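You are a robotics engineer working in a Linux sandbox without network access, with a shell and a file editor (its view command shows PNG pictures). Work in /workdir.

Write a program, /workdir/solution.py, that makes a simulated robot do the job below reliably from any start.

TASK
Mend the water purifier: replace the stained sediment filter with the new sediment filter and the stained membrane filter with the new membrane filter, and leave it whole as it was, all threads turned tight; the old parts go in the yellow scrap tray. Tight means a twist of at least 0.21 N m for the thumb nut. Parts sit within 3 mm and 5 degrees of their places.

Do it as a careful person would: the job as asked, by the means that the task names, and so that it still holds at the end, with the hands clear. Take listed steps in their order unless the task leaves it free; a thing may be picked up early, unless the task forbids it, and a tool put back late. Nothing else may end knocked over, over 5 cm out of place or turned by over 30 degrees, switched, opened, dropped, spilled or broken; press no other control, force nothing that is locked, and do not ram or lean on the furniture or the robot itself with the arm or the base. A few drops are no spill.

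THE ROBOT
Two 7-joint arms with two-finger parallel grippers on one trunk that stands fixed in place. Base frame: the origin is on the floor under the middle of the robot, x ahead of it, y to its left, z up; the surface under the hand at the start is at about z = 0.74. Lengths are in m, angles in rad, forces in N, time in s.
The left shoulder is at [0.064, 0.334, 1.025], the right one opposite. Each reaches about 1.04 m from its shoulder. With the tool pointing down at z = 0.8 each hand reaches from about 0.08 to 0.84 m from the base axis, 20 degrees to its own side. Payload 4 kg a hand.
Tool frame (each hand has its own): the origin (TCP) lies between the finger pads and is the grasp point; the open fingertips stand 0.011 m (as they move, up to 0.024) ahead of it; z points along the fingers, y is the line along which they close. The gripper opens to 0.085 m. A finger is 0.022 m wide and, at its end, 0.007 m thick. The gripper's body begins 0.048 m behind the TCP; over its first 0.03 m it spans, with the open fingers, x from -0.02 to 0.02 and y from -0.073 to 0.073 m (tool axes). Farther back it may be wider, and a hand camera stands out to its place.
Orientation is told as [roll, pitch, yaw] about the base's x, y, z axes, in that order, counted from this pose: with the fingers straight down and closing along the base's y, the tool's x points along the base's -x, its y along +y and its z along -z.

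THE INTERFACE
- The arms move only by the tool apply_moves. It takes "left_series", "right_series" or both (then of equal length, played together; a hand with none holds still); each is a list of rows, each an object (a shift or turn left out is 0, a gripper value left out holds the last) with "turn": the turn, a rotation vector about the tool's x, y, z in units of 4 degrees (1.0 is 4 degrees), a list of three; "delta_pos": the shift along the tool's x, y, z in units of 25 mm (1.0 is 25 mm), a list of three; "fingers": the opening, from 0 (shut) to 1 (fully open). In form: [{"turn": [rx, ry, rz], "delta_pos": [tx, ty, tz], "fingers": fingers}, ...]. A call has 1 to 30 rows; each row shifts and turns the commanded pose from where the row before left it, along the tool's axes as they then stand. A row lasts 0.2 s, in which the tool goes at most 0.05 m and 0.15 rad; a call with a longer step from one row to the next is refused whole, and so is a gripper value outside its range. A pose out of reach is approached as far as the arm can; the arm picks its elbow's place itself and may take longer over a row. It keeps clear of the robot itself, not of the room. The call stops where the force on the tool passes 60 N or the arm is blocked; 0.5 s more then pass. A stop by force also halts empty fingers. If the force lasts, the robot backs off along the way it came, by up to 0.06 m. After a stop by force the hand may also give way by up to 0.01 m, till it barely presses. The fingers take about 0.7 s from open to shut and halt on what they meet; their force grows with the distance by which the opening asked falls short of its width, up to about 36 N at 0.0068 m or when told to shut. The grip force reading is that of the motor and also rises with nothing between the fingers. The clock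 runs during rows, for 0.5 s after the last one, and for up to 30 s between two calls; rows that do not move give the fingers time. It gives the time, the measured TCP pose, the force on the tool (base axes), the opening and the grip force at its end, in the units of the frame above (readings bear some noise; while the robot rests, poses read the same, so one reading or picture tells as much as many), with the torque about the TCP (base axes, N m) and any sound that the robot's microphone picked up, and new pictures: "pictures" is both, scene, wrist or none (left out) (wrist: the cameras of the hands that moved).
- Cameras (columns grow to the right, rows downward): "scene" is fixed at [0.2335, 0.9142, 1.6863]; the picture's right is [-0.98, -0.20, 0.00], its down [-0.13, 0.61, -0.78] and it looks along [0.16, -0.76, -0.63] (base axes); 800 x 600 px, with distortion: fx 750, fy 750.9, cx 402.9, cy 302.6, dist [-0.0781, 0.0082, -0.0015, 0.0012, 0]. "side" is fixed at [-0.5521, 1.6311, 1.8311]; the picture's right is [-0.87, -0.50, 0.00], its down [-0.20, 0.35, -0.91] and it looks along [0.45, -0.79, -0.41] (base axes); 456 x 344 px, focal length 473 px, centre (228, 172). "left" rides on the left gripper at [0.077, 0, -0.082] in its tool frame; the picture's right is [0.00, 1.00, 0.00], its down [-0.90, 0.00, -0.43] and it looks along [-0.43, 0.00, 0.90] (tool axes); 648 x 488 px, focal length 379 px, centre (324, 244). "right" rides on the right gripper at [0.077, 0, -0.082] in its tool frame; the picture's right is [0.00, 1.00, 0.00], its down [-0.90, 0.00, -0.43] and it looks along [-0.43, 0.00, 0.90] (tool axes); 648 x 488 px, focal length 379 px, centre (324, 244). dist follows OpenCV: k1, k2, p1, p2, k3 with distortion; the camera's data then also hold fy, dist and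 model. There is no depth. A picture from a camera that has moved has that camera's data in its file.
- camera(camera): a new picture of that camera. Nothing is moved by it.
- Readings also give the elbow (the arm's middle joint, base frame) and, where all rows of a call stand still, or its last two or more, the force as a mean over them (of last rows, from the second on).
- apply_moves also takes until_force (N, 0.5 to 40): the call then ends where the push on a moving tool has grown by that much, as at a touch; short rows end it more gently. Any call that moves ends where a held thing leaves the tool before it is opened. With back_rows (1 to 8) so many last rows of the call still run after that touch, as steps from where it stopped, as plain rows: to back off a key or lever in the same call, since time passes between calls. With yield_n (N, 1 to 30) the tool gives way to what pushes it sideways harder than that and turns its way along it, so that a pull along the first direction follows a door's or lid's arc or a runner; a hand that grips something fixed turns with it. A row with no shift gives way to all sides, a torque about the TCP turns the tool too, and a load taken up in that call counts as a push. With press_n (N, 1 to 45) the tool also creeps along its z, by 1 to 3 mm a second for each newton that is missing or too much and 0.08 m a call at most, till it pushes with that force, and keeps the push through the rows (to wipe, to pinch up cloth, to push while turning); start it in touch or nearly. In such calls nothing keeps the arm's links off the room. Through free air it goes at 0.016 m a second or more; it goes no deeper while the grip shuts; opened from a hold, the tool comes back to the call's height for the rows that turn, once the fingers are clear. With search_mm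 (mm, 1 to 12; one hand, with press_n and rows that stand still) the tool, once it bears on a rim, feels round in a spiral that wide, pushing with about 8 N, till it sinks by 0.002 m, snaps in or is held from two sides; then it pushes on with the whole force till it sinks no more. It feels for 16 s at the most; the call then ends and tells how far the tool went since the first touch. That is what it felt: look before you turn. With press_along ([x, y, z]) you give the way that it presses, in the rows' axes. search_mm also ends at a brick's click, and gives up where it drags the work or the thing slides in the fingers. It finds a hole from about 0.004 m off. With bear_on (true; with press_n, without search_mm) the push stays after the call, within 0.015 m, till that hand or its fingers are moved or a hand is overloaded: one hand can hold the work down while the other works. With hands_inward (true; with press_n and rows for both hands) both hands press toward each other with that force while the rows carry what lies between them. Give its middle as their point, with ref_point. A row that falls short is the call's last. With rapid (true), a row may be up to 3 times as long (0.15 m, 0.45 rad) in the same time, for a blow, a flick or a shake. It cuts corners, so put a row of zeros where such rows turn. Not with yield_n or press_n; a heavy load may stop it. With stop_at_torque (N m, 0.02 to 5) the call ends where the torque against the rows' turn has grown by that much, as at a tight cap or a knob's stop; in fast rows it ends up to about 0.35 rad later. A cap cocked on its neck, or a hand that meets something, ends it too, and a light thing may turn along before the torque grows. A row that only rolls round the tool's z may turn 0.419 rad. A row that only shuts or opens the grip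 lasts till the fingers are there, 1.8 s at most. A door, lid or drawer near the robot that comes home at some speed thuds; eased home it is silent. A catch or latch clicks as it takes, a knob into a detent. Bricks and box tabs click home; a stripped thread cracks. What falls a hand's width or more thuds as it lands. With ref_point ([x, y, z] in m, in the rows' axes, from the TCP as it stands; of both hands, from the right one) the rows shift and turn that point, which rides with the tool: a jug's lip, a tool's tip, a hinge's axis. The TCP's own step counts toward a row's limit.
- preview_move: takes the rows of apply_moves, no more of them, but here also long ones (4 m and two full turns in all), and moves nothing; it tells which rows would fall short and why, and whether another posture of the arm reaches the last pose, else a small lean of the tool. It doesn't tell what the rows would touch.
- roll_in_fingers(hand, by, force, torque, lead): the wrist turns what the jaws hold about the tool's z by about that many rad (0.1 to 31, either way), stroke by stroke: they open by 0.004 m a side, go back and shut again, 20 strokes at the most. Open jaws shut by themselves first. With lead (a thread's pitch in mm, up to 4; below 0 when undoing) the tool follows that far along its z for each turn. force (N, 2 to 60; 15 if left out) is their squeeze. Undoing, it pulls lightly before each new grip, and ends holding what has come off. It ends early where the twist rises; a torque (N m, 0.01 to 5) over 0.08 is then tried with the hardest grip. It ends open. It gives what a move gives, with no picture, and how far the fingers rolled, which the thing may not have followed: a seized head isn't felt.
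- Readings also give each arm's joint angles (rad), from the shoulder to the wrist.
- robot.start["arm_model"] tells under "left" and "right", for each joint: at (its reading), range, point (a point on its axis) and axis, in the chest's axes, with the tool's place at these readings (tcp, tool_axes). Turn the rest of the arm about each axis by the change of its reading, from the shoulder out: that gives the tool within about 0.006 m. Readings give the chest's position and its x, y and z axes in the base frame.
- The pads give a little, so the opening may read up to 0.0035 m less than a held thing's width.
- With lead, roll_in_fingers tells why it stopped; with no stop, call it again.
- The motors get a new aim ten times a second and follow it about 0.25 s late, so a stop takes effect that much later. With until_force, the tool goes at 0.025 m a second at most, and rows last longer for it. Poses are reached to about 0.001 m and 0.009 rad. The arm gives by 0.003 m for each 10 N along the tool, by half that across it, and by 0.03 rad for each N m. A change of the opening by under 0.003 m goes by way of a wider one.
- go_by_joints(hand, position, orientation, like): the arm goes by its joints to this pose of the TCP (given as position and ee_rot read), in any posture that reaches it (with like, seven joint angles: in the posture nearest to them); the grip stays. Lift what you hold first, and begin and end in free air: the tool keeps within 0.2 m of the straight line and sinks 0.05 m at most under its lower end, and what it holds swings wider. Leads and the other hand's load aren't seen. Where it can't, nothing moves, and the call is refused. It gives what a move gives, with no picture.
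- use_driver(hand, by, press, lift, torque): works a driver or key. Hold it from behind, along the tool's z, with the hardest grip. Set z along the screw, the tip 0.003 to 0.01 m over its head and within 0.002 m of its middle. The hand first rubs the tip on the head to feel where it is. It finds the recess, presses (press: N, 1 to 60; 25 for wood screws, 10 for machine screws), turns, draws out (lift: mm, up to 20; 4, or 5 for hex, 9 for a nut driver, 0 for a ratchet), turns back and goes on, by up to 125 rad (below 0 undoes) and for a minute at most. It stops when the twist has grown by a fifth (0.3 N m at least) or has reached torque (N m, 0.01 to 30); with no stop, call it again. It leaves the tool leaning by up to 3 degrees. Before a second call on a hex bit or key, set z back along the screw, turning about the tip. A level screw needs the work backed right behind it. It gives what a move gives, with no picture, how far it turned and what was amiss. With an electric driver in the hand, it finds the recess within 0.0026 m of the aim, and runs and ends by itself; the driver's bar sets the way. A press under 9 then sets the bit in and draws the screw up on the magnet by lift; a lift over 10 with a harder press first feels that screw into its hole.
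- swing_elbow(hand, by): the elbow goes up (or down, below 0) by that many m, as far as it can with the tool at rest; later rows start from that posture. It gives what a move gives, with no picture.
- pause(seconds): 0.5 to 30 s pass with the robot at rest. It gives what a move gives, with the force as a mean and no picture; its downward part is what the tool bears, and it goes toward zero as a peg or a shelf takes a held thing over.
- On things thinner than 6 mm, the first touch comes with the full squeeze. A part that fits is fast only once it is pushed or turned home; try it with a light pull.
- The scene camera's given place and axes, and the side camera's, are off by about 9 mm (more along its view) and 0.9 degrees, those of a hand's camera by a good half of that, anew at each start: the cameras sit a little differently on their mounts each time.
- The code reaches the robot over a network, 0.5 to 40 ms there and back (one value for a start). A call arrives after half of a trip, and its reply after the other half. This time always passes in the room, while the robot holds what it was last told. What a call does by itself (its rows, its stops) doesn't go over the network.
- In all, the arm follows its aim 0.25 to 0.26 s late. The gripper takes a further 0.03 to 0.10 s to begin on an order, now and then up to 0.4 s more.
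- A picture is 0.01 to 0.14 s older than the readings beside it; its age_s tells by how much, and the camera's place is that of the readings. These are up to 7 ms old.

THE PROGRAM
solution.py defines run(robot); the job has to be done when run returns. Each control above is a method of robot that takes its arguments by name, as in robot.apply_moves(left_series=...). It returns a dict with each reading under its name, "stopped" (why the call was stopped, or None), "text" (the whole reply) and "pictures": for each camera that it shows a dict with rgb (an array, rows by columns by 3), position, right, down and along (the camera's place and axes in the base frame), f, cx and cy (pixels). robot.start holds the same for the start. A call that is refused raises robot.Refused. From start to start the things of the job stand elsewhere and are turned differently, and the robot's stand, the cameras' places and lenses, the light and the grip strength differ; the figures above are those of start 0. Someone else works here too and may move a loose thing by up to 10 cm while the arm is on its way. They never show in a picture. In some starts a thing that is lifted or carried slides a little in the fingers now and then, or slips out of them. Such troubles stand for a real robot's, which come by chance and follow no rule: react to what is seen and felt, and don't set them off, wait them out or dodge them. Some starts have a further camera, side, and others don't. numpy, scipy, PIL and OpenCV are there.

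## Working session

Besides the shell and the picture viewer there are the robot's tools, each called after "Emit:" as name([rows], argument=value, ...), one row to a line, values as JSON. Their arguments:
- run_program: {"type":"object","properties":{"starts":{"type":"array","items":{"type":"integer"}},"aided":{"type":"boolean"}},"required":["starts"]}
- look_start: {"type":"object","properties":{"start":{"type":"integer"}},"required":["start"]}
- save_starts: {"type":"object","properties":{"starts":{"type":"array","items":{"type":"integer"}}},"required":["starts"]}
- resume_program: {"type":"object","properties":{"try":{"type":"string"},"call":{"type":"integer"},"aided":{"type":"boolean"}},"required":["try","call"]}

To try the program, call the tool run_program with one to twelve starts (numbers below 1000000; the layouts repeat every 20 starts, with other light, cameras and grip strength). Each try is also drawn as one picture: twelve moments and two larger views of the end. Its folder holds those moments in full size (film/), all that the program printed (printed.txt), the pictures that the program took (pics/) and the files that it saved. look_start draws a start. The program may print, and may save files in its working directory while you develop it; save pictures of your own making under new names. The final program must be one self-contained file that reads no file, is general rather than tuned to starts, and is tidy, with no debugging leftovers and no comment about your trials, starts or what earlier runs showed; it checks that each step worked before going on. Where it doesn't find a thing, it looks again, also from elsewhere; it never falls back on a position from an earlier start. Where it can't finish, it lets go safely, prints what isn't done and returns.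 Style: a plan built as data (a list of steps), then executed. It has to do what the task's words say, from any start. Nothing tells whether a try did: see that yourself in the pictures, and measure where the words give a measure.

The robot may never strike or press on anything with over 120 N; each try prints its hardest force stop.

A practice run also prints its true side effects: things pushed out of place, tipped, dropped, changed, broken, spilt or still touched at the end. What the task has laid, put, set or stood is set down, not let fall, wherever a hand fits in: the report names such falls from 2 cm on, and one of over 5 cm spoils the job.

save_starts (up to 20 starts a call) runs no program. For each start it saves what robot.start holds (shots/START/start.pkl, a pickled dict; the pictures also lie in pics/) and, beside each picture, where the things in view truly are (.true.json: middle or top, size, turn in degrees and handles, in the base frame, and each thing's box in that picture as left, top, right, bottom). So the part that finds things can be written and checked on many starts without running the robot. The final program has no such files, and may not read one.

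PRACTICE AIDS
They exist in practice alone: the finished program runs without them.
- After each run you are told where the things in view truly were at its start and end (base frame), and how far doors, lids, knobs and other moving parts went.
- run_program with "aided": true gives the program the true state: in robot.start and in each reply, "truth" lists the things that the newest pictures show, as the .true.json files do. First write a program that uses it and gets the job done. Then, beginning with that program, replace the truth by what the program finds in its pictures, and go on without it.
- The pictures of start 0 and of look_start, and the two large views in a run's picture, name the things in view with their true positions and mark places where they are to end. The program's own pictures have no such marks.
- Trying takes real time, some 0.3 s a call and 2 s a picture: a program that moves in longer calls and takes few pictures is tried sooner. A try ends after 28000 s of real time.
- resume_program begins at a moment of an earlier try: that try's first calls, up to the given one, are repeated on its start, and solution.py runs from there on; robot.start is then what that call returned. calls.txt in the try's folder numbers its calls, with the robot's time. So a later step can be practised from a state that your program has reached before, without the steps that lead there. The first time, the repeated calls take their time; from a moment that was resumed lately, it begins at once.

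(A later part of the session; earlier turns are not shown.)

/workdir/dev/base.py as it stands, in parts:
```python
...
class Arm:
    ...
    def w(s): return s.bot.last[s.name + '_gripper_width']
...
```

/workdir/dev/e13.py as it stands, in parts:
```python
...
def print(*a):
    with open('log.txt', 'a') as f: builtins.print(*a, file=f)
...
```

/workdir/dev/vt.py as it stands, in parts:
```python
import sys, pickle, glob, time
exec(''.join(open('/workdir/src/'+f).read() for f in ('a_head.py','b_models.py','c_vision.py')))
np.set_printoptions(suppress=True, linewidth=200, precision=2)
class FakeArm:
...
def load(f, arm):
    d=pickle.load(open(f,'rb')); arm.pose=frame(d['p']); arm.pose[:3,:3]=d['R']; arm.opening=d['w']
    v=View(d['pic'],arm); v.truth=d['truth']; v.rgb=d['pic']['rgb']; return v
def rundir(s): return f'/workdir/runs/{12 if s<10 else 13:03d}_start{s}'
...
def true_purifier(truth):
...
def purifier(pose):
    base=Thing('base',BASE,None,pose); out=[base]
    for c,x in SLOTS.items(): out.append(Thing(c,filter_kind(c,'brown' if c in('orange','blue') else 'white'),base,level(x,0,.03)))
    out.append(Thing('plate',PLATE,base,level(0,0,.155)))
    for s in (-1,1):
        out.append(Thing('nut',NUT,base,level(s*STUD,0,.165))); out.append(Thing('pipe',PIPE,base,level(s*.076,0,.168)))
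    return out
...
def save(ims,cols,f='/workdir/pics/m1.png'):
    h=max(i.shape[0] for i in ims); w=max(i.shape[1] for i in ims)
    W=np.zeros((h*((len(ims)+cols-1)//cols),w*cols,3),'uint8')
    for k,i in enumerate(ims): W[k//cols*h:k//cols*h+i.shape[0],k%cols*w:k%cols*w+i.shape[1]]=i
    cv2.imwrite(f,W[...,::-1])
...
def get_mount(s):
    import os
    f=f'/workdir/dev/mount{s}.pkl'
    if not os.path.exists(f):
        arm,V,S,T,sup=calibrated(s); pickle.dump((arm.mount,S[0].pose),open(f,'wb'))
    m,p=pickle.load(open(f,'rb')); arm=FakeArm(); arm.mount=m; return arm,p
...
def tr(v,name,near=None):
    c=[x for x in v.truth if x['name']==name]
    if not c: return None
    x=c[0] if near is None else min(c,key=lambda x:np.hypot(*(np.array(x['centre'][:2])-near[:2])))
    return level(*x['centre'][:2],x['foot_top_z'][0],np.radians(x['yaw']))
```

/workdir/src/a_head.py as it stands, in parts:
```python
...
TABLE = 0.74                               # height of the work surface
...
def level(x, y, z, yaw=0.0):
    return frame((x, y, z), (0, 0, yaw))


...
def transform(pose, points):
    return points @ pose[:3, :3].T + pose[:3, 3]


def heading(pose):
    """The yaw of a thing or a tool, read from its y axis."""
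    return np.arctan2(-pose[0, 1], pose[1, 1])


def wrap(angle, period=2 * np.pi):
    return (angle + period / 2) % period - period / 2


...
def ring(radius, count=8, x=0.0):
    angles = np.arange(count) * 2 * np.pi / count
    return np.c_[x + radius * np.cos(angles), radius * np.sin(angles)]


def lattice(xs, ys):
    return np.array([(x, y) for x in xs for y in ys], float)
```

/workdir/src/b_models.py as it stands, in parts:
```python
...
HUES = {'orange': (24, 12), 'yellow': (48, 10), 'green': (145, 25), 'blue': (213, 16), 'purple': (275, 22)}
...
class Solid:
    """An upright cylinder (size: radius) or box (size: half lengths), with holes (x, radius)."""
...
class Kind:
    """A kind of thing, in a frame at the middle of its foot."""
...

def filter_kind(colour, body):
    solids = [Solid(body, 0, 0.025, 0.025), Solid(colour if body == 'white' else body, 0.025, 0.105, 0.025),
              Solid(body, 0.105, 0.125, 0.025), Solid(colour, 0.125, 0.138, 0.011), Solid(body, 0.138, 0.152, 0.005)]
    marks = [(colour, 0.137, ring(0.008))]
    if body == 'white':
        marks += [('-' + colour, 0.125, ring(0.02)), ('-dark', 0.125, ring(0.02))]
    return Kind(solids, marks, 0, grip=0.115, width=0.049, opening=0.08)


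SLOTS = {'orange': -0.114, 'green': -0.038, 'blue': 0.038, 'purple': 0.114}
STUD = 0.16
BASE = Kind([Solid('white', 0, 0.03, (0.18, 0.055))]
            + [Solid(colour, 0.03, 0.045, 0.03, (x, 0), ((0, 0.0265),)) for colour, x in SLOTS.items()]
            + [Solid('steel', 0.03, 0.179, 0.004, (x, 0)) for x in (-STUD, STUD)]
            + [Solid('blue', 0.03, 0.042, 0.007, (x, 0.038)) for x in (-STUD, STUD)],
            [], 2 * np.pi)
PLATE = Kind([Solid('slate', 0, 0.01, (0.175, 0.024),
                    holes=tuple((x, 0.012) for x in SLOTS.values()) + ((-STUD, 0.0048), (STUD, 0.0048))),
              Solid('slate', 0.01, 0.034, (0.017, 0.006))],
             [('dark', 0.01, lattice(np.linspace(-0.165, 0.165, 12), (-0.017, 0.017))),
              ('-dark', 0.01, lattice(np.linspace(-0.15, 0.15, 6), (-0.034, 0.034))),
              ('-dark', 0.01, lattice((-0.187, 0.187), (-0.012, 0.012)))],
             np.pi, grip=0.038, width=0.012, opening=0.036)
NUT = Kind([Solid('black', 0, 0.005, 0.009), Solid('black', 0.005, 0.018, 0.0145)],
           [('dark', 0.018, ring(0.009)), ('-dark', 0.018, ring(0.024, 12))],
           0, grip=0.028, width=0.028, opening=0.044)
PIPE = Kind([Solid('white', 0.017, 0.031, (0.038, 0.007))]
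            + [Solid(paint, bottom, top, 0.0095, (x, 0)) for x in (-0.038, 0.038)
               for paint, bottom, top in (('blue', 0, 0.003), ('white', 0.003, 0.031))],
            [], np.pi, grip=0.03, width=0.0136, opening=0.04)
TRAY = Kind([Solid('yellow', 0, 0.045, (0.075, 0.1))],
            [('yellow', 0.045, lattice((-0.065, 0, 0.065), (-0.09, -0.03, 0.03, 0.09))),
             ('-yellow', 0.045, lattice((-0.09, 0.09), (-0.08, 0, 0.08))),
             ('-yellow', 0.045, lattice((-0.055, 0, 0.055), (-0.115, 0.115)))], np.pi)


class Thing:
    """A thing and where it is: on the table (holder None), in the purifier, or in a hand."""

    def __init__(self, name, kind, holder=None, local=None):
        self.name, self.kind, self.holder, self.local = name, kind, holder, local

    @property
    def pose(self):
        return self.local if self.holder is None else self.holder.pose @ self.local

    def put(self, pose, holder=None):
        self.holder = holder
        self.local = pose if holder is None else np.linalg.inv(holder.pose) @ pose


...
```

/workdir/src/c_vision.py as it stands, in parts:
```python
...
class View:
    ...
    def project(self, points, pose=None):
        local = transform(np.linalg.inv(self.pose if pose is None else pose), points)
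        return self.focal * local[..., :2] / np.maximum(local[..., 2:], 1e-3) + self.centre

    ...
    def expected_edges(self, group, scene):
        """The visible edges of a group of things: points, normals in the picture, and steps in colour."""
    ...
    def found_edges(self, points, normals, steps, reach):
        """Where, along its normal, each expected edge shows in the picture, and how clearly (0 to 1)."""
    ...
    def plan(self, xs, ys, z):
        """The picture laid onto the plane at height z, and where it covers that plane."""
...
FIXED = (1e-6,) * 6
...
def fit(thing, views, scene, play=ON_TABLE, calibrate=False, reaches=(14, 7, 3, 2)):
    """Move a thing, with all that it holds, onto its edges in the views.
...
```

View /workdir/pics/m1.png

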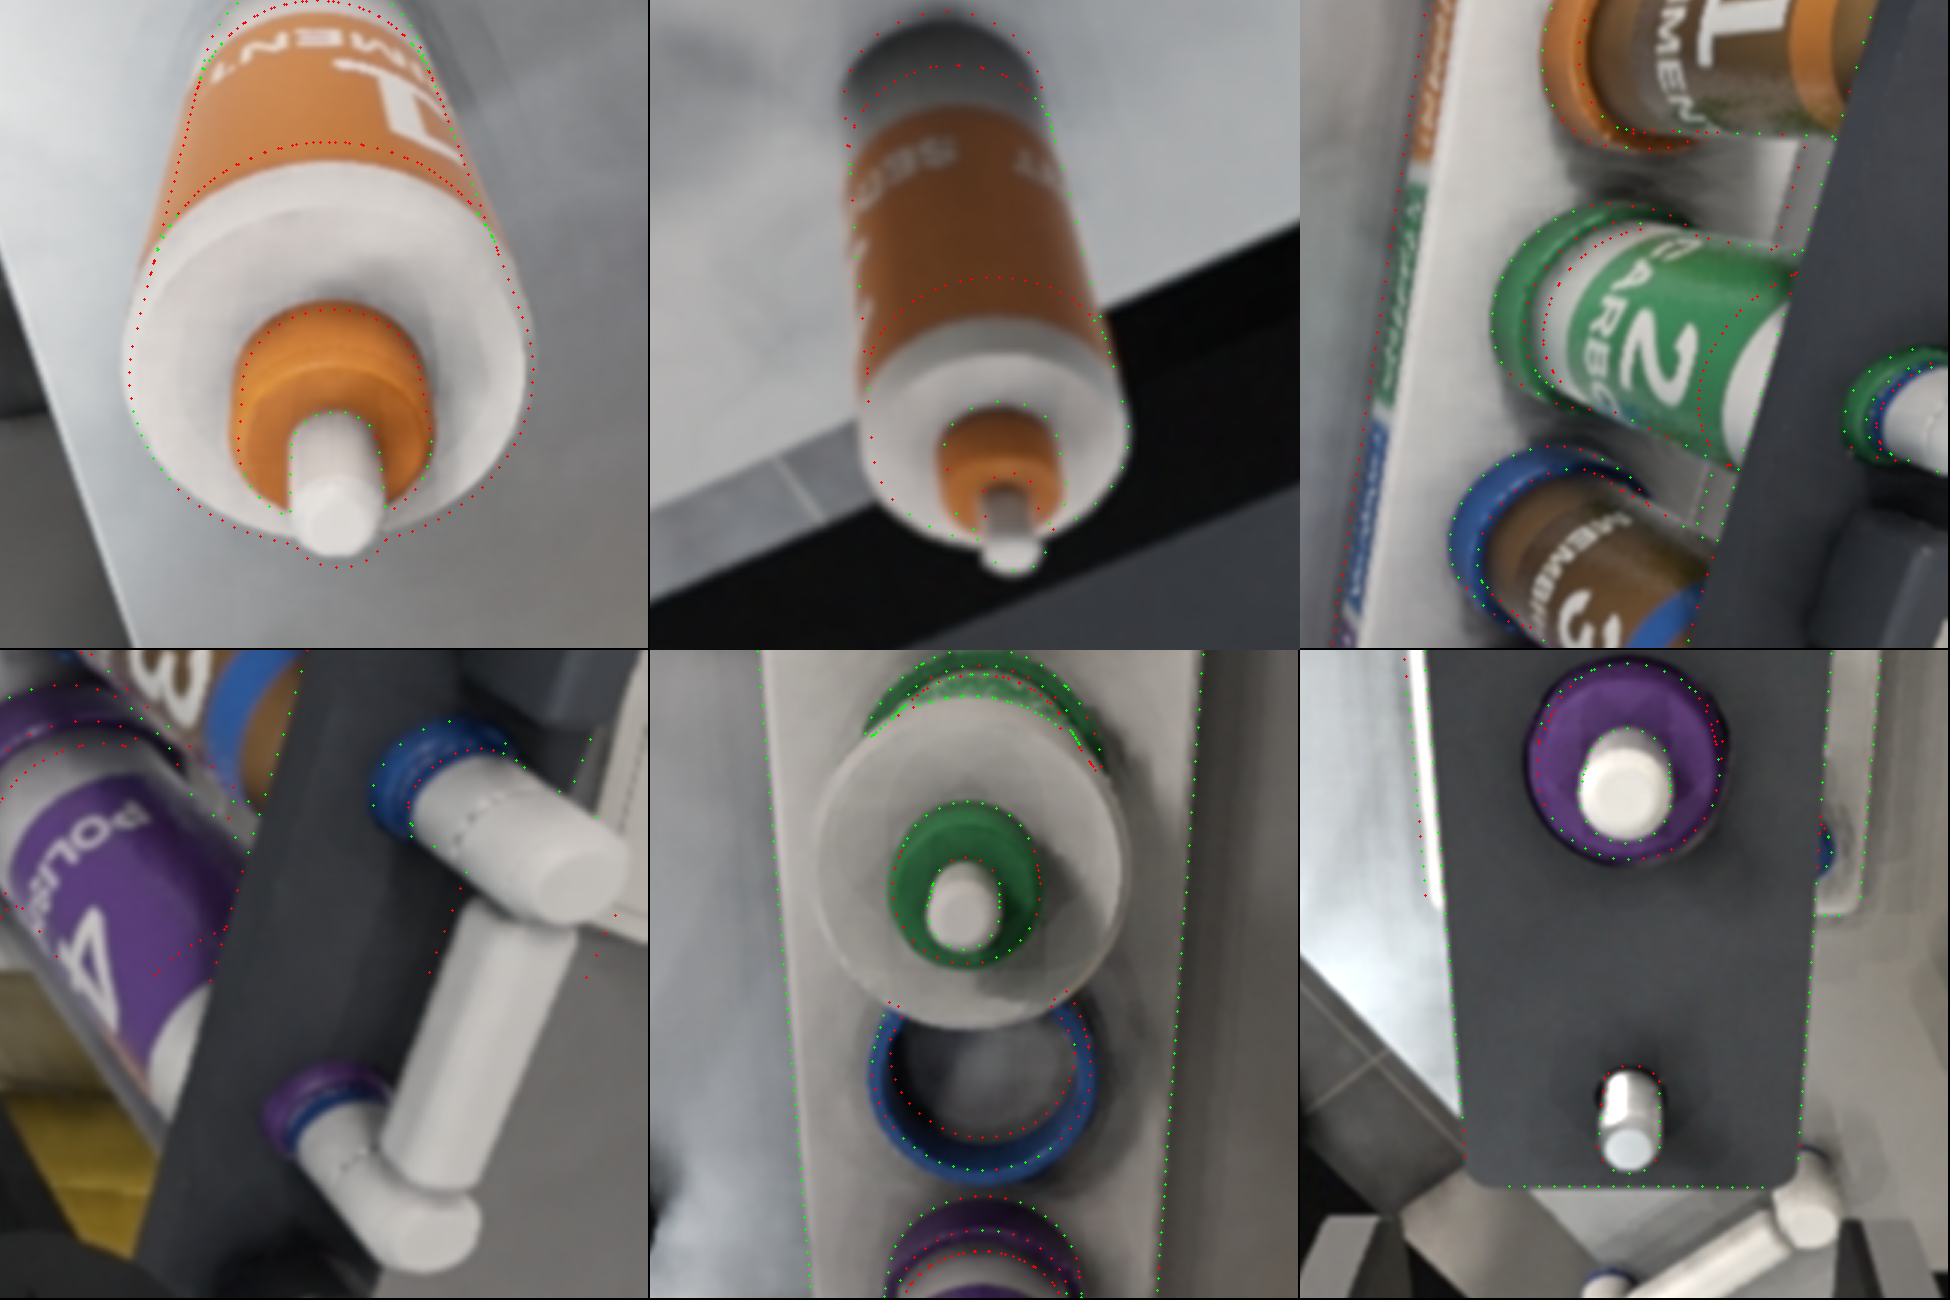

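```bash
cd /workdir; cat > dev/t3.py <<'E'
exec(open('/workdir/dev/vt.py').read())
import os
D=dict(rb=25,rl=25.8,l0=38,l1=114,sh=124.5,rn=11.5,n1=137.5,rs=5,s1=151, cro=30,cri=26.5,ct=46, phx=175,phy=24,ph=12.5,
  bw=7,b0=20,b1=27,bw2=4.5,bb0=17,bb1=30,sr=9,st=28.5,sr2=7,st2=31,rt=3,rr=9.3, nr=14.5,n0=5,nt=17.5, px=160,py=38,pr=7,pt=42, hx=180,hy=55,ht=30, sr0=4,stt=178.5)
def build(D):
    d={k:v/1000 for k,v in D.items()}; g=type('G',(),d)
    def fk(c,b): return [Solid(b,0,g.sh,g.rb),Solid(c if b=='white' else b,g.l0,g.l1,g.rl),Solid(c,.12,g.n1,g.rn),Solid(b,.13,g.s1,g.rs)]
    K={}
    K['base']=[Solid('white',0,g.ht,(g.hx,g.hy))]+[Solid(c,.03,g.ct,g.cro,(x,0),((0,g.cri),)) for c,x in SLOTS.items()]+[Solid('steel',.03,g.stt,g.sr0,(x,0)) for x in(-STUD,STUD)]+[Solid('blue',.03,g.pt,g.pr,(x,g.py)) for x in(-g.px,g.px)]
    K['plate']=[Solid('slate',0,.01,(g.phx,g.phy),holes=tuple((x,g.ph) for x in SLOTS.values())+((-STUD,.0048),(STUD,.0048))),Solid('slate',.01,.034,(.017,.006))]
    K['nut']=[Solid('black',0,.005,.009),Solid('black',g.n0,g.nt,g.nr)]
    K['pipe']=[Solid('white',g.b0,g.b1,(.038,g.bw)),Solid('white',g.bb0,g.bb1,(.038,g.bw2))]+[s for x in(-.038,.038) for s in (Solid('blue',0,g.rt,g.rr,(x,0)),Solid('white',.001,g.st,g.sr,(x,0)),Solid('white',.02,g.st2,g.sr2,(x,0)))]
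    for c in SLOTS: K[c]=fk(c,'brown' if c in('orange','blue') else 'white')
    K['sed']=fk('orange','white'); K['mem']=fk('blue','white')
    return K
sets=[]
for s in (10,13,15,16,18,19):
    arm,p=get_mount(s)
    for t in ('C0','C1','C2','pAh'):
        sets.append(('P',load(rundir(s)+f'/shot_{t}.pkl',arm),purifier(p)))
    for t,n in (('sed','sediment filter'),('mem','membrane filter')):
        for e in 'hle':
            f=rundir(s)+f'/shot_{t}{e}.pkl'
            if os.path.exists(f):
                v=load(f,arm); sets.append(('F',v,[Thing(t,filter_kind('orange','white'),None,tr(v,n))]))
arm,p=get_mount(0)
for f,ex in (('007_start0/shot_empty',('orange','blue','plate','nut','pipe')),('006_start0/shot_s0',('nut','pipe')),('006_start0/shot_s1',('nut','pipe')),('007_start0/shot_f0',('plate','nut','pipe'))):
    sets.append(('E',load('/workdir/runs/'+f+'.pkl',arm),[t for t in purifier(p) if t.name not in ex]))
def setD(D):
    K=build(D)
    for _,v,S in sets:
        for t in S: t.kind=Kind(K[t.name],[],0)
def score(D,which):
    setD(D); a=b=0
    for k,v,S in sets:
        if k not in which: continue
        p,n,st=v.expected_edges(S,S); f,c=v.found_edges(p,n,st,3); d=np.linalg.norm(f-v.project(p),axis=1); w=np.minimum(np.linalg.norm(st,axis=1),.8)
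        a+=(w*c*np.exp(-d*d/2/1.0**2)).sum(); b+=w.sum()
    return a/b
for rnd in range(3):
    setD(D)
    for _,v,S in sets: fit(S[0],[v],S,reaches=(5,2))
    print('round',rnd,score(D,'P'),score(D,'F'),score(D,'E'),flush=True)
    for k in D:
        which='FE' if k in 'rb rl l0 l1 sh rn n1 rs s1'.split() else 'E' if k in ('cri','sr0','stt','ph') else 'PE'
        if k in ('bw2','sr2','b0','b1','n0') and rnd==0: continue
        h=1.0 if k in 'l0 l1 sh n1 s1 ct b0 b1 bb0 bb1 st st2 rt n0 nt pt ht stt px py'.split() else 0.4
        h/=(1+0.4*rnd)
        sc=[score({**D,k:D[k]+e*h},which) for e in (-1,0,1)]
        den=sc[0]-2*sc[1]+sc[2]
        D[k]=round(D[k]+h*(np.clip(0.5*(sc[0]-sc[2])/den,-1.3,1.3) if den<0 else np.argmax(sc)-1),2)
    print({k:float(v) for k,v in D.items()},flush=True)
E
time OMP_NUM_THREADS=1 timeout 570 python3 dev/t3.py
```

```text
round 0 0.6863134614407002 0.6961911992061918 0.5451639503584236
{'rb': 25.23, 'rl': 25.5, 'l0': 39.3, 'l1': 113.0, 'sh': 124.21, 'rn': 11.7, 'n1': 137.09, 'rs': 4.94, 's1': 150.97, 'cro': 30.52, 'cri': 25.98, 'ct': 47.3, 'phx': 175.2, 'phy': 23.95, 'ph': 12.24, 'bw': 6.94, 'b0': 20.0, 'b1': 27.0, 'bw2': 4.5, 'bb0': 16.0, 'bb1': 29.0, 'sr': 9.52, 'st': 28.48, 'sr2': 7.0, 'st2': 30.5, 'rt': 1.77, 'rr': 9.7, 'nr': 14.67, 'n0': 5.0, 'nt': 17.46, 'px': 160.41, 'py': 38.38, 'pr': 7.52, 'pt': 41.81, 'hx': 179.48, 'hy': 54.48, 'ht': 31.0, 'sr0': 3.7, 'stt': 177.2}
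round 1 0.7684461970832845 0.7475306234807717 0.6227029761545959
{'rb': 25.16, 'rl': 25.6, 'l0': 40.23, 'l1': 112.79, 'sh': 124.28, 'rn': 11.8, 'n1': 136.87, 'rs': 4.95, 's1': 151.08, 'cro': 30.89, 'cri': 25.91, 'ct': 48.01, 'phx': 175.29, 'phy': 23.95, 'ph': 12.13, 'bw': 6.93, 'b0': 20.32, 'b1': 26.65, 'bw2': 4.21, 'bb0': 15.29, 'bb1': 28.29, 'sr': 9.5, 'st': 28.77, 'sr2': 6.71, 'st2': 29.79, 'rt': 2.2, 'rr': 9.77, 'nr': 14.7, 'n0': 5.93, 'nt': 17.52, 'px': 160.34, 'py': 38.17, 'pr': 7.61, 'pt': 42.24, 'hx': 179.19, 'hy': 54.4, 'ht': 31.19, 'sr0': 4.07, 'stt': 177.25}
round 2 0.7733039057272854 0.7571087673327174 0.6378205509542739
real	9m30.043s
user	9m29.142s
sys	0m0.399s
```

```bash
cd /workdir; grep -h "stopped in" runs/*/printed.txt runs/*/log.txt | sed 's/.*\["\?//' | cut -c1-420 | sed 's/row [0-9]*/row N/' | sort | uniq -c | sort -rn | head -8; head -5 runs/013_start19/calls.txt | cut -c1-250
python3 - <<'E'
import re
s=open('/workdir/src/b_models.py').read()
a=s.index('def filter_kind'); b=s.index('class Thing')
s=s[:a]+'''def filter_kind(colour, body):
    solids = [Solid(body, 0, 0.1243, 0.0252), Solid(colour if body == 'white' else body, 0.04, 0.1128, 0.0256),
              Solid(colour, 0.12, 0.137, 0.0118), Solid(body, 0.13, 0.151, 0.005)]
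    marks = [(colour, 0.137, ring(0.0085))]
    if body == 'white':
        marks += [(colour, 0.08, ring(0.008)), ('white', 0.124, ring(0.02))]
    else:
        marks += [('orange', 0.124, ring(0.02))]
    return Kind(solids, marks, 0, grip=0.115, width=0.049, opening=0.08)


SLOTS = {'orange': -0.114, 'green': -0.038, 'blue': 0.038, 'purple': 0.114}
STUD = 0.16
BASE = Kind([Solid('white', 0, 0.031, (0.1793, 0.0544))]
            + [Solid(colour, 0.03, 0.048, 0.031, (x, 0), ((0, 0.026),)) for colour, x in SLOTS.items()]
            + [Solid('steel', 0.03, 0.178, 0.004, (x, 0)) for x in (-STUD, STUD)]
            + [Solid('blue', 0.03, 0.042, 0.0076, (x, 0.038)) for x in (-STUD, STUD)],
            [(colour, 0.045, ring(0.028, x=x)) for colour, x in SLOTS.items()], 2 * np.pi)
PLATE = Kind([Solid('slate', 0, 0.01, (0.1752, 0.024),
                    holes=tuple((x, 0.0122) for x in SLOTS.values()) + ((-STUD, 0.0048), (STUD, 0.0048))),
              Solid('slate', 0.01, 0.034, (0.017, 0.006))],
             [('dark', 0.01, lattice(np.linspace(-0.165, 0.165, 12), (-0.017, 0.017))),
              ('-dark', 0.01, lattice(np.linspace(-0.15, 0.15, 6), (-0.034, 0.034))),
              ('-dark', 0.01, lattice((-0.187, 0.187), (-0.012, 0.012)))],
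             np.pi, grip=0.038, width=0.012, opening=0.036)
NUT = Kind([Solid('black', 0, 0.006, 0.009), Solid('black', 0.006, 0.0175, 0.0147)],
           [('dark', 0.0175, ring(0.009)), ('-dark', 0.0175, ring(0.024, 12))],
           0, grip=0.028, width=0.028, opening=0.044)
PIPE = Kind([Solid('white', 0.02, 0.0265, (0.038, 0.007)), Solid('white', 0.0155, 0.0285, (0.038, 0.004))]
            + [Solid(paint, bottom, top, radius, (x, 0)) for x in (-0.038, 0.038)
               for paint, bottom, top, radius in (('blue', 0, 0.0022, 0.0098), ('white', 0.001, 0.029, 0.0095))],
            [('pale', 0.029, lattice(np.linspace(-0.04, 0.04, 9), (0,))),
             ('-pale', 0.029, lattice(np.linspace(-0.024, 0.024, 4), (-0.013, 0.013))),
             ('-pale', 0.029, lattice((-0.055, 0.055), (0,)))],
            np.pi, grip=0.03, width=0.0136, opening=0.04)
TRAY = Kind([Solid('yellow', 0, 0.045, (0.075, 0.1))],
            [('yellow', 0.045, lattice((-0.065, 0, 0.065), (-0.09, -0.03, 0.03, 0.09))),
             ('-yellow', 0.045, lattice((-0.09, 0.09), (-0.08, 0, 0.08))),
             ('-yellow', 0.045, lattice((-0.055, 0, 0.055), (-0.115, 0.115)))], np.pi)


'''+s[b:]
open('/workdir/src/b_models.py','w').write(s)
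E
cat > src/d_find.py <<'E'
CELL = 0.003
XS, YS = np.arange(0.1, 0.9, CELL), np.arange(-0.7, 0.5, CELL)      # the grid laid over the table


def ramp(value, low, high):
    return np.clip((value - low) / (high - low), 0, 1)


def likeness(colours, look):
    """How much each cell of a plan picture has a look: a hue, 'dark', 'white' or 'pale' (lighter than around)."""
    hue, saturation, value = cv2.split(cv2.cvtColor(colours, cv2.COLOR_RGB2HSV))
    if look == 'dark':
        return ramp(value, 0.44, 0.3)
    if look == 'white':
        return ramp(value, 0.35, 0.55) * ramp(saturation, 0.3, 0.15)
    if look == 'pale':
        return ramp(value - cv2.GaussianBlur(value, (0, 0), 0.01 / CELL), 0, 0.07) * ramp(saturation, 0.3, 0.15)
    middle, spread = HUES[look]
    return np.exp(-0.5 * (wrap(hue - middle, 360) / spread) ** 2) * ramp(saturation, 0.22, 0.42) * ramp(value, 0.08, 0.16)


def candidates(thing, views, scene, floor, within=None, count=4):
    """The poses on a level floor at which the thing's marks agree best with the views."""
    parts = [(thing.kind, np.eye(4))] + [(other.kind, other.local) for other in scene if other.holder is thing]
    marks = [(look, round(floor + local[2, 3] + z, 3), transform(local, np.c_[points, np.zeros(len(points))])[:, :2])
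             for kind, local in parts for look, z, points in kind.marks]
    plans = {z: [view.plan(XS, YS, z) for view in views] for z in {mark[1] for mark in marks}}
    size = max(np.hypot(*mark[2].T).max() for mark in marks)
    pad, maps = int(size / CELL) + 2, {}
    for look, z in {mark[:2] for mark in marks}:
        total, seen_by = 0.003, 0.01
        for colours, seen in plans[z]:
            like = likeness(colours, look.lstrip('-'))
            total, seen_by = total + seen * (1 - like if look[0] == '-' else like), seen_by + seen
        maps[look, z] = np.pad((total / seen_by).astype(np.float32), pad)
    best, best_yaw = np.full((len(XS), len(YS)), -np.inf), np.zeros((len(XS), len(YS)))
    for yaw in np.arange(0, thing.kind.period + 1e-6, 0.006 / size):
        score = 0
        for look, z, points in marks:
            cells = np.round(points @ level(0, 0, 0, yaw)[:2, :2].T / CELL).astype(int) + pad
            mean = sum(maps[look, z][i:i + len(XS), j:j + len(YS)] for i, j in cells) / len(cells)
            score = score + np.log(0.15 + mean)
        better = score > best
        best[better], best_yaw[better] = score[better], yaw
    if within:
        best[np.hypot(XS[:, None] - thing.pose[0, 3], YS - thing.pose[1, 3]) > within] = -np.inf
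    for _ in range(count):
        i, j = np.unravel_index(best.argmax(), best.shape)
        yield level(XS[i], YS[j], floor, best_yaw[i, j])
        best[np.hypot(XS[:, None] - XS[i], YS - YS[j]) < 0.02] = -np.inf


def bare_table(views, scene):
    """The cells of the grid that show as plain table in some view."""
    heights = height_map(scene)
    beside = ndimage.distance_transform_edt(heights == 0) * CELL
    bare = np.zeros(heights.shape, bool)
    for view in views:
        colours, seen = view.plan(XS, YS, TABLE)
        _, saturation, value = cv2.split(cv2.cvtColor(colours, cv2.COLOR_RGB2HSV))
        shade = np.log(cv2.GaussianBlur(value, (0, 0), 0.7) + 0.05)
        plain = seen & (saturation < 0.3) & (value > 0.25) & (np.hypot(*np.gradient(shade)) < 0.035) & (heights == 0)
        plain = ndimage.binary_opening(plain, np.hypot(*np.ogrid[-3:4, -3:4]) < 3.5)
        regions, _ = ndimage.label(plain)
        for region in np.flatnonzero(np.bincount(regions[(beside < 0.025) & plain], minlength=1) > 60):
            bare |= regions == region
    return bare


def height_map(things):
    """How high the things stand over each cell of the grid."""
    heights = np.zeros((len(XS), len(YS)), np.float32)
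    for thing in things:
        for solid in thing.kind.solids:
            if np.isscalar(solid.size):
                outline = ring(solid.size, 12) + solid.at
            else:
                outline = lattice((-1, 1), (-1, 1)) * solid.size + solid.at
            corners = transform(thing.pose, np.array([(*xy, z) for xy in outline for z in (solid.bottom, solid.top)]))
            cells = np.round((corners[:, 1::-1] - (YS[0], XS[0])) / CELL).astype(np.int32)
            cover = cv2.fillConvexPoly(np.zeros_like(heights), cv2.convexHull(cells), corners[:, 2].max() - TABLE)
            heights = np.maximum(heights, cover)
    return heights


E
sed -i "s/'c_vision.py')/'c_vision.py','d_find.py')/" dev/vt.py; rm dev/mount*.pkl
cat > dev/t4.py <<'E'
exec(open('/workdir/dev/vt.py').read())
def best(thing,V,S,**k):
    out=[]
    for c in candidates(thing,V,S,TABLE):
        thing.local=c; sup=fit(thing,V,S,**k); out.append((sup,thing.local,c))
    out2=sorted(out,key=lambda o:-o[0]); thing.local=out2[0][1]
    return ' '.join('%.2f'%o[0] for o in out)
ims=[]
for s in range(int(sys.argv[1]),int(sys.argv[2])):
    t=time.time(); arm=FakeArm(); V=[load(f,arm) for f in sorted(glob.glob(rundir(s)+'/shot_R?.pkl'))]
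    truth={x['name']:x for v in V for x in v.truth}
    T=true_purifier(max((v.truth for v in V),key=len)); S=purifier(np.eye(4))
    c=next(candidates(S[0],V,S,TABLE)); d=np.linalg.inv(T)@c
    S[0].local=c; sup=fit(S[0],V,S,calibrate=True,reaches=(14,8,4,2)); d2=np.linalg.inv(T)@S[0].pose
    line=f'{s} coarse {d[:2,3]*1000} {np.degrees(heading(d)):.1f} sup {sup:.2f} {d2[:2,3]*1000} {np.degrees(heading(d2)):.2f} t{time.time()-t:.0f}'
    larm=FakeArm(); VL=[load(f,larm) for f in sorted(glob.glob(rundir(s)+'/shot_L?.pkl'))]
    line+=' L%.2f'%fit(S[0],VL,S,play=FIXED,calibrate=True,reaches=(20,12,6,3,2))
    for v in VL: truth.update({x['name']:x for x in v.truth})
    for n,k in (('yellow scrap tray',TRAY),('sediment filter',filter_kind('orange','white')),('membrane filter',filter_kind('blue','white'))):
        th=Thing(n,k,None,np.eye(4)); r=best(th,V+VL,S); S.append(th)
        line+=f' | {r} {(th.pose[:2,3]-truth[n]["centre"][:2])*1000}'
    print(line,'t%.0f'%(time.time()-t),flush=True)
    bare=bare_table(V+VL,S); H=height_map(S)
    im=np.median([np.where(v.plan(XS,YS,TABLE)[1][...,None],v.plan(XS,YS,TABLE)[0],0) for v in V[2:3]],0)
    im=(im/1.2).clip(0,1); im[bare]=im[bare]*0.5+(0,0.4,0); im[H>0]=im[H>0]*0.5+(0.4,0,0)
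    ims.append((im[::-1,::-1]*255).astype('uint8'))
save(ims,5,f'/workdir/pics/m{sys.argv[3]}.png')
E
export OMP_NUM_THREADS=1; (python3 dev/t4.py 0 10 1 > /tmp/a.txt 2>&1 &  python3 dev/t4.py 10 20 2 > /tmp/b.txt 2>&1; wait); cat /tmp/a.txt /tmp/b.txt; python3 -c "
import cv2,numpy as np
cv2.imwrite('/workdir/pics/m1.png',np.vstack([cv2.imread(f'/workdir/pics/m{k}.png') for k in (1,2)]))"
```

```text
     34 stopped in row N (right hand): the force on the tool changed by as much as was asked; the commanded pose now lies on the row's line, as far along as the tool got"]
      3 -0.368, 0.997]', "stopped in row N (right hand): the force on the tool changed by as much as was asked; the commanded pose now lies on the row's line, as far along as the tool got"]
      3 'hardest press of base, trunk or arm so far: 40 N', "stopped in row N (right hand): the force on the tool changed by as much as was asked; the commanded pose now lies on the row's line, as far along as the tool got"]
      2 stopped in row N (left hand): the force on the tool changed by as much as was asked; the commanded pose now lies on the row's line, as far along as the tool got"]
      2 -0.232, 1.005]', "stopped in row N (right hand): the force on the tool changed by as much as was asked; the commanded pose now lies on the row's line, as far along as the tool got"]
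      2 -0.187, 1.012]', "stopped in row N (right hand): the force on the tool changed by as much as was asked; the commanded pose now lies on the row's line, as far along as the tool got"]
      1 4.363, -4.363]", "stopped in row N (right hand): the force on the tool changed by as much as was asked; the commanded pose now lies on the row's line, as far along as the tool got"]
      1 4.014, -4.712]", "stopped in row N (right hand): the force on the tool changed by as much as was asked; the commanded pose now lies on the row's line, as far along as the tool got"]
1 6.1 s go_by_joints
2 7.1 s pause
3 7.2 s camera
4 10.8 s go_by_joints
5 11.8 s pause
0 coarse [ 5.03 -1.39] -0.7 sup 0.74 [ 7.63 -1.64] -0.09 t11 L0.76 | 0.67 0.67 0.10 0.08 [-9.53 -6.82] | 0.69 0.15 0.31 0.15 [-6.33 -3.6 ] | 0.75 0.11 0.75 0.15 [-6.3  -3.89] t24
1 coarse [-0.17 -2.11] -0.3 sup 0.75 [ 2.83 -1.2 ] 0.11 t11 L0.71 | 0.55 0.67 0.09 0.11 [-5.22 -2.38] | 0.81 0.17 0.20 0.09 [-2.98  0.22] | 0.77 0.12 0.11 0.15 [-3.59  1.06] t22
2 coarse [ -7.42 -10.26] 0.8 sup 0.71 [ 1.04 -3.89] 0.02 t9 L0.65 | 0.44 0.64 0.12 0.09 [-6.89 -2.65] | 0.64 0.19 0.13 0.13 [-3.31 -1.57] | 0.58 0.59 0.11 0.00 [-3.89 -1.87] t20
3 coarse [-10.17  -1.36] 0.0 sup 0.70 [-4.67  5.44] 0.12 t11 L0.68 | 0.47 0.47 0.08 0.07 [ 4.96 -1.96] | 0.78 0.09 0.11 0.19 [ 7.39 -0.37] | 0.62 0.07 0.00 0.00 [6.96 1.48] t20
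Traceback (most recent call last):
  File "/workdir/dev/t4.py", line 21, in <module>
    line+=f' | {r} {(th.pose[:2,3]-truth[n]["centre"][:2])*1000}'
                                   ~~~~~^^^
KeyError: 'yellow scrap tray'
10 coarse [11.77  1.78] 0.1 sup 0.78 [-0.91 -0.46] 0.15 t11 L0.69 | 0.61 0.55 0.14 0.10 [1.11 3.36] | 0.76 0.07 0.29 0.08 [-0.31  1.78] | 0.89 0.11 0.00 0.00 [0.07 0.88] t22
11 coarse [ 1.22 -4.1 ] -0.1 sup 0.74 [ 0.66 -0.27] -0.02 t11 L0.69 | 0.52 0.53 0.15 0.10 [0.1  2.12] | 0.81 0.16 0.23 0.09 [-0.71 -0.21] | 0.76 0.15 0.21 0.22 [-0.76  0.34] t22
12 coarse [2.99 1.91] -0.0 sup 0.73 [-0.39 -0.19] 0.10 t10 L0.73 | 0.58 0.55 0.09 0.08 [-0.67  2.65] | 0.74 0.13 0.13 0.13 [-0.15  0.75] | 0.75 0.08 0.77 0.08 [-0.59  1.17] t22
13 coarse [ 2.8  -7.18] -0.0 sup 0.76 [0.98 0.36] -0.07 t11 L0.73 | 0.58 0.46 0.13 0.11 [-2.27  2.01] | 0.72 0.20 0.26 0.13 [ 0.92 -0.26] | 0.85 0.10 0.13 0.00 [-0.28 -1.02] t22
14 coarse [-2.33 -4.53] 0.5 sup 0.81 [-0.29  0.5 ] -0.10 t11 L0.85 | 0.58 0.43 0.09 0.10 [-3.12 -0.6 ] | 0.68 0.21 0.25 0.11 [0.48 0.45] | 0.75 0.15 0.12 0.15 [0.03 0.57] t21
Traceback (most recent call last):
  File "/workdir/dev/t4.py", line 21, in <module>
    line+=f' | {r} {(th.pose[:2,3]-truth[n]["centre"][:2])*1000}'
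                                   ~~~~~^^^
KeyError: 'yellow scrap tray'Traceback (most recent call last):
  File "<string>", line 3, in <module>
    cv2.imwrite('/workdir/pics/m1.png',np.vstack([cv2.imread(f'/workdir/pics/m{k}.png') for k in (1,2)]))
                                       ~~~~~~~~~^^^^^^^^^^^^^^^^^^^^^^^^^^^^^^^^^^^^^^^^^^^^^^^^^^^^^^^^
    return _nx.concatenate(arrs, 0, dtype=dtype, casting=casting)
           ~~~~~~~~~~~~~~~^^^^^^^^^^^^^^^^^^^^^^^^^^^^^^^^^^^^^^^
ValueError: all the input array dimensions except for the concatenation axis must match exactly, but along dimension 1, the array at index 0 has size 1950 and the array at index 1 has size 1940
```

View /workdir/pics/m1.png

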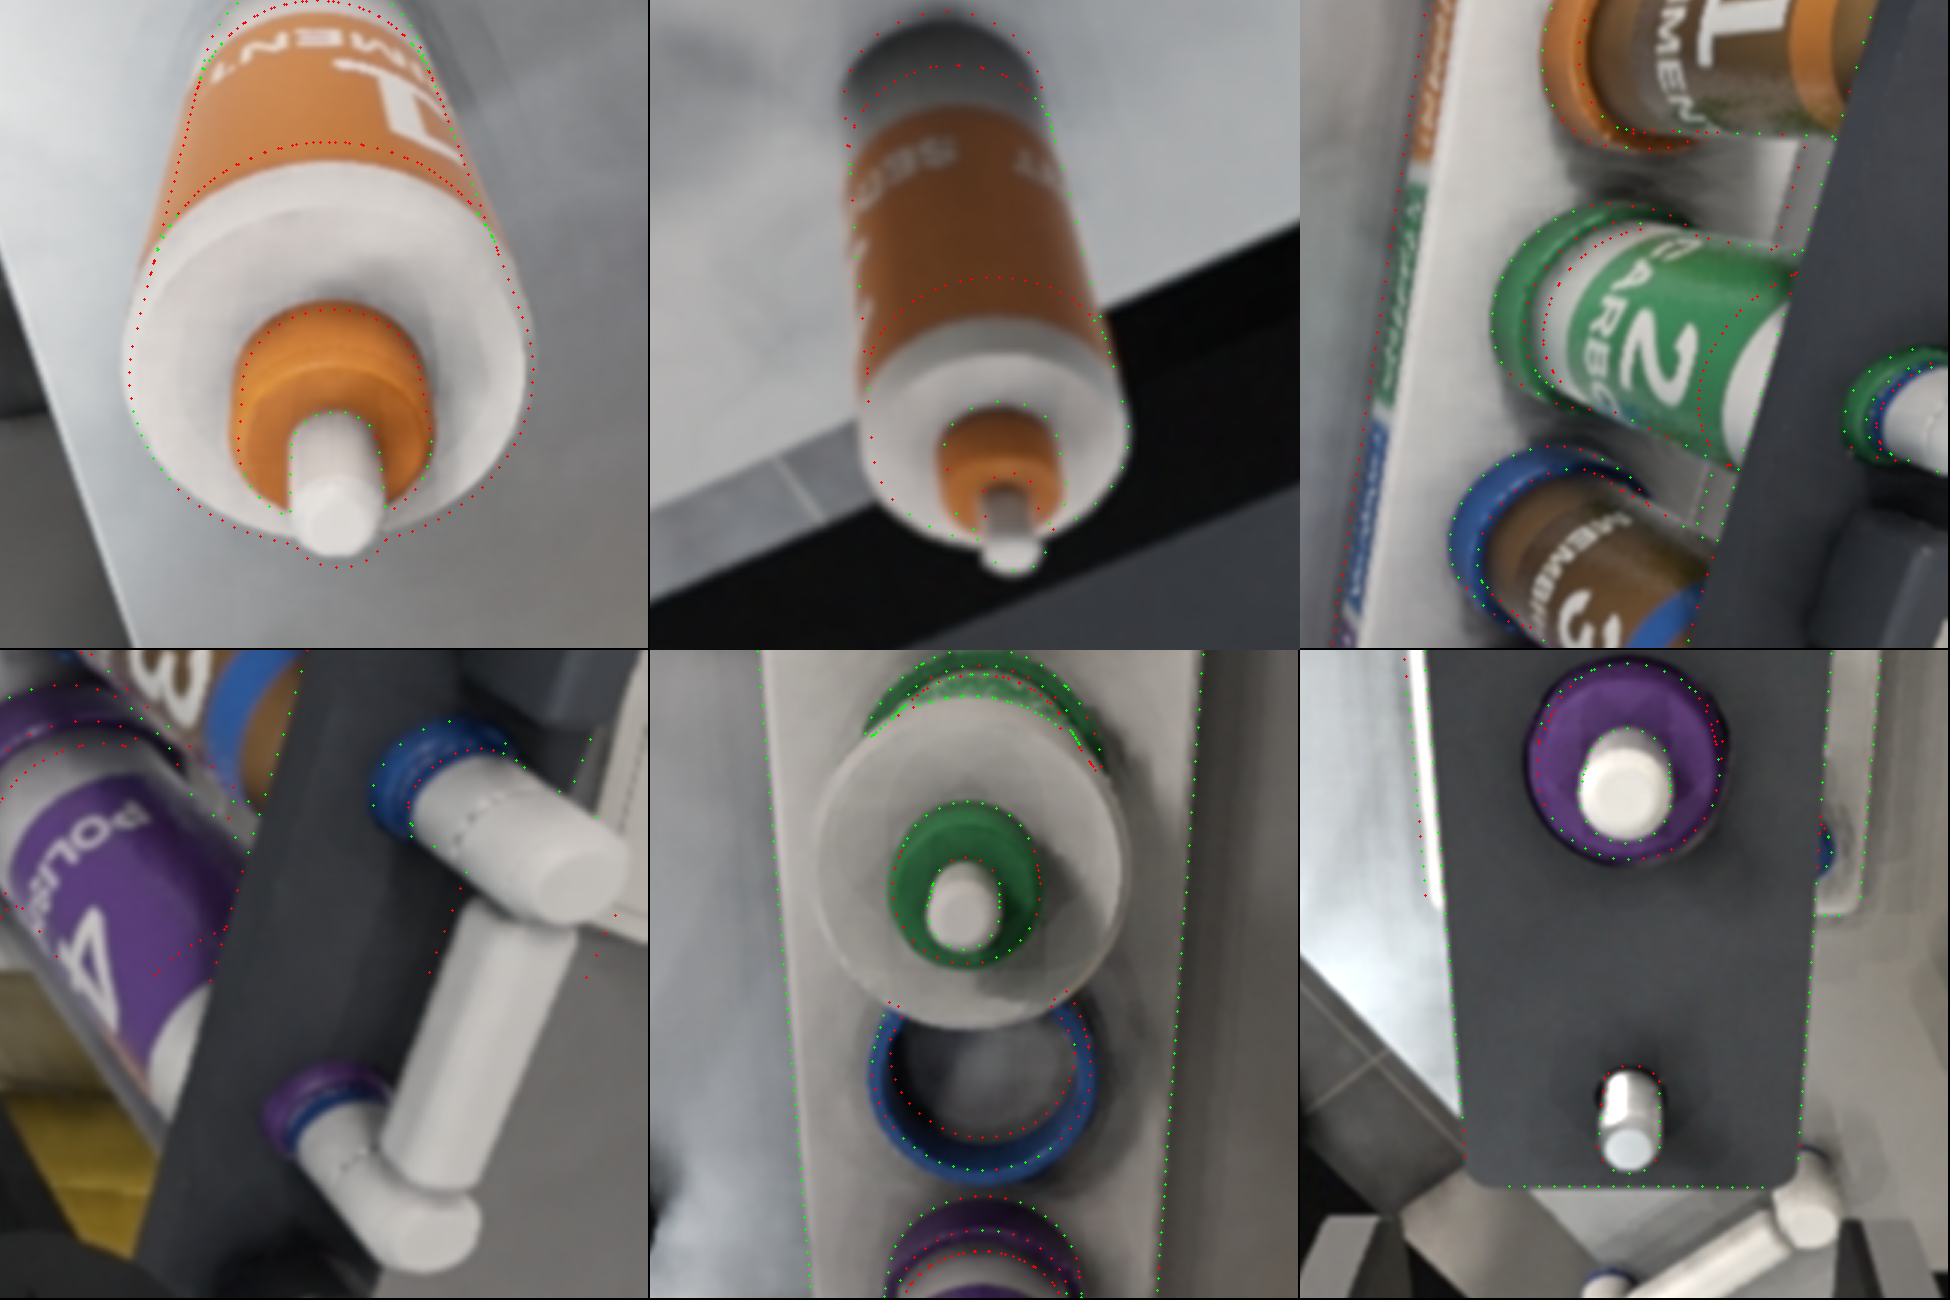

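```bash
cd /workdir; python3 - <<'E'
s=open('src/d_find.py').read()
a=s.index('    best, best_yaw ='); b=s.index('def bare_table')
s=s[:a]+'''    stride = 2 if size > 0.1 else 1
    xs, ys = XS[::stride], YS[::stride]
    best, best_yaw = np.full((len(xs), len(ys)), -np.inf), np.zeros((len(xs), len(ys)))
    for yaw in np.arange(0, thing.kind.period + 1e-6, 0.003 * (1 + stride) / size):
        score = 0
        for look, z, points in marks:
            cells = np.round(points @ level(0, 0, 0, yaw)[:2, :2].T / CELL).astype(int) + pad
            total = sum(maps[look, z][i:i + len(XS):stride, j:j + len(YS):stride] for i, j in cells)
            score = score + np.log(0.15 + total / len(cells))
        better = score > best
        best[better], best_yaw[better] = score[better], yaw
    if within:
        best[np.hypot(xs[:, None] - thing.pose[0, 3], ys - thing.pose[1, 3]) > within] = -np.inf
    poses = []
    for _ in range(count):
        i, j = np.unravel_index(best.argmax(), best.shape)
        poses.append(level(xs[i], ys[j], floor, best_yaw[i, j]))
        best[np.hypot(xs[:, None] - xs[i], ys - ys[j]) < 0.02] = -np.inf
    return poses


'''+s[b:]
open('src/d_find.py','w').write(s)
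s=open('dev/t4.py').read()
s=s.replace("next(candidates(S[0],V,S,TABLE))","candidates(S[0],V,S,TABLE)[0]")
s=s.replace("    larm=FakeArm()","    arm.mount,S[0].local=(lambda a,p:(a.mount,p))(*get_mount(s)); d2=np.linalg.inv(T)@S[0].pose; line+=f' cal {d2[:2,3]*1000} {np.degrees(heading(d2)):.2f}'; truth['yellow scrap tray']=dict(centre=truth['scrap']['top'])\n    larm=FakeArm()")
s=s.replace(" sup {sup:.2f} {d2[:2,3]*1000} {np.degrees(heading(d2)):.2f} t{time.time()-t:.0f}"," sup {sup:.2f}").replace("count=4","")
open('dev/t4.py','w').write(s)
E
sed -i 's/precision=2/precision=1/' dev/vt.py
export OMP_NUM_THREADS=1; (python3 dev/t4.py 0 10 1 > /tmp/a.txt 2>&1 &  python3 dev/t4.py 10 20 2 > /tmp/b.txt 2>&1; wait); cat /tmp/a.txt /tmp/b.txt; python3 -c "
import cv2,numpy as np
cv2.imwrite('/workdir/pics/m1.png',np.vstack([cv2.imread(f'/workdir/pics/m{k}.png') for k in (1,2)]))"
```

```text
0 coarse [ 6.9 -3.7] -0.7 sup 0.74 cal [ 0.1 -0.7] -0.06 L0.76 | 0.66 0.52 0.09 0.07 [-3.7 -1.6] | 0.70 0.30 0.14 0.16 [-0.8  1.7] | 0.74 0.10 0.74 0.13 [-1.   1.4] t24
1 coarse [-2.9 -0.9] -0.3 sup 0.75 cal [0.1 0.2] 0.05 L0.72 | 0.57 0.67 0.68 0.11 [-2.3 -2.4] | 0.82 0.12 0.21 0.13 [0.2 0.2] | 0.76 0.13 0.11 0.09 [-0.5  0.9] t25
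2 coarse [-4.2 -7.5] 0.8 sup 0.71 cal [-0.4 -0. ] -0.07 L0.62 | 0.42 0.65 0.11 0.26 [-3.4 -0.7] | 0.60 0.10 0.17 0.24 [-0.1  0.4] | 0.53 0.53 0.12 0.24 [-0.3  0.4] t22
3 coarse [-5.9 -1.7] -0.9 sup 0.70 cal [-0.8 -0.1] 0.11 L0.67 | 0.47 0.46 0.07 0.09 [-1.1  3.1] | 0.77 0.10 0.19 0.09 [0.8 0.5] | 0.63 0.07 0.06 0.00 [0.5 2.4] t23
4 coarse [ 7.7 -4.1] 1.2 sup 0.75 cal [-0.1 -0.3] 0.09 L0.50 | 0.59 0.60 0.12 0.10 [-3.5  2.7] | 0.11 0.67 0.11 0.12 [-0.5  0.9] | 0.68 0.16 0.08 0.06 [-0.9  0.2] t20
5 coarse [-2.  -6.9] 0.8 sup 0.75 cal [-0.2  0.2] -0.03 L0.74 | 0.57 0.58 0.26 0.11 [-1.9 -2.8] | 0.72 0.23 0.12 0.11 [0.8 1. ] | 0.70 0.09 0.70 0.13 [0.4 1. ] t19
6 coarse [7.3 7.7] 0.4 sup 0.81 cal [0.2 0.4] -0.00 L0.77 | 0.60 0.60 0.16 0.08 [ 2.  -1.8] | 0.78 0.14 0.16 0.15 [0.4 0.5] | 0.79 0.13 0.13 0.16 [0.4 0.4] t18
7 coarse [-3.1 -3.9] -1.0 sup 0.76 cal [ 0.2 -0.1] -0.04 L0.70 | 0.46 0.09 0.06 0.06 [-1.2  2.6] | 0.66 0.14 0.27 0.11 [-0.4  0.6] | 0.67 0.14 0.67 0.00 [-0.6  1.9] t16
8 coarse [ 2.5 -7.8] 1.8 sup 0.62 cal [1.  0.2] -0.21 L0.68 | 0.57 0.57 0.07 0.07 [-2.9 -2.9] | 0.80 0.26 0.21 0.16 [-0.  -0.7] | 0.72 0.10 0.09 0.00 [ 0.2 -0.6] t14
9 coarse [-1.2 -0.8] 1.3 sup 0.72 cal [-0.3  0.5] -0.13 L0.74 | 0.57 0.12 0.23 0.17 [-3.4 -1.8] | 0.76 0.27 0.13 0.16 [0.8 0.7] | 0.67 0.15 0.16 0.12 [0.5 1.5] t15
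10 coarse [10.1  4.3] 0.1 sup 0.78 cal [ 0.2 -0.8] 0.01 L0.69 | 0.60 0.50 0.10 0.13 [-0.2  3.7] | 0.77 0.12 0.21 0.29 [-0.5  1.1] | 0.86 0.10 0.00 0.00 [-0.9  0.6] t23
11 coarse [-1.8 -4.4] -0.1 sup 0.75 cal [ 0.2 -0.6] 0.01 L0.69 | 0.51 0.57 0.10 0.18 [-4.2  2.6] | 0.82 0.17 0.25 0.09 [-1.   0.2] | 0.77 0.15 0.22 0.00 [-1.2  0.8] t23
12 coarse [3.  4.9] -0.0 sup 0.73 cal [0.3 0.3] 0.08 L0.73 | 0.59 0.10 0.09 0.08 [-2.1 -1.4] | 0.73 0.14 0.12 0.13 [ 0.  -0.2] | 0.76 0.77 0.08 0.09 [-0.1  0.4] t22
13 coarse [ 2.9 -4.2] -1.9 sup 0.76 cal [0.5 0. ] -0.01 L0.73 | 0.58 0.46 0.10 0.31 [-2.3  2.4] | 0.71 0.16 0.13 0.26 [0.3 0.1] | 0.84 0.11 0.00 0.12 [-0.6 -0.7] t22
14 coarse [-4.4 -6.7] 0.5 sup 0.81 cal [-0.7 -0. ] -0.15 L0.86 | 0.67 0.45 0.09 0.10 [-2.2  4.9] | 0.67 0.27 0.23 0.66 [-0.   0.4] | 0.74 0.13 0.74 0.13 [-0.5  0.6] t21
15 coarse [0.2 1. ] 0.0 sup 0.77 cal [-0.3  0.1] -0.06 L0.70 | 0.52 0.09 0.34 0.09 [-2.6  3.3] | 0.80 0.17 0.14 0.80 [0.2 1.1] | 0.81 0.11 0.13 0.12 [0.5 1.2] t18
16 coarse [ 5.3 -5. ] 0.2 sup 0.83 cal [0.4 0.1] -0.14 L0.86 | 0.55 0.55 0.11 0.16 [ 0.4 -2.6] | 0.67 0.13 0.25 0.67 [0.4 0.1] | 0.72 0.12 0.09 0.00 [0.4 0.1] t17
17 coarse [  2.6 -11.4] -0.2 sup 0.69 cal [-0.2 -0.2] 0.02 L0.64 | 0.54 0.54 0.07 0.30 [-1.5  2.8] | 0.62 0.11 0.05 0.61 [ 0.1 -0.9] | 0.72 0.11 0.09 0.07 [0.2 0.1] t15
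18 coarse [4.8 3.2] 0.6 sup 0.69 cal [ 0.5 -0.1] 0.05 L0.63 | 0.53 0.14 0.49 0.08 [-2.9  2.2] | 0.62 0.16 0.16 0.20 [-0.1 -0.4] | 0.55 0.12 0.56 0.13 [ 0.8 -0.5] t14
19 coarse [ 0.4 -3.9] -0.2 sup 0.77 cal [-0.5 -0.5] 0.04 L0.77 | 0.53 0.07 0.13 0.27 [-1.7  1.7] | 0.83 0.16 0.29 0.11 [-0.6  0.9] | 0.74 0.13 0.16 0.10 [-0.4  1.1] t15
```

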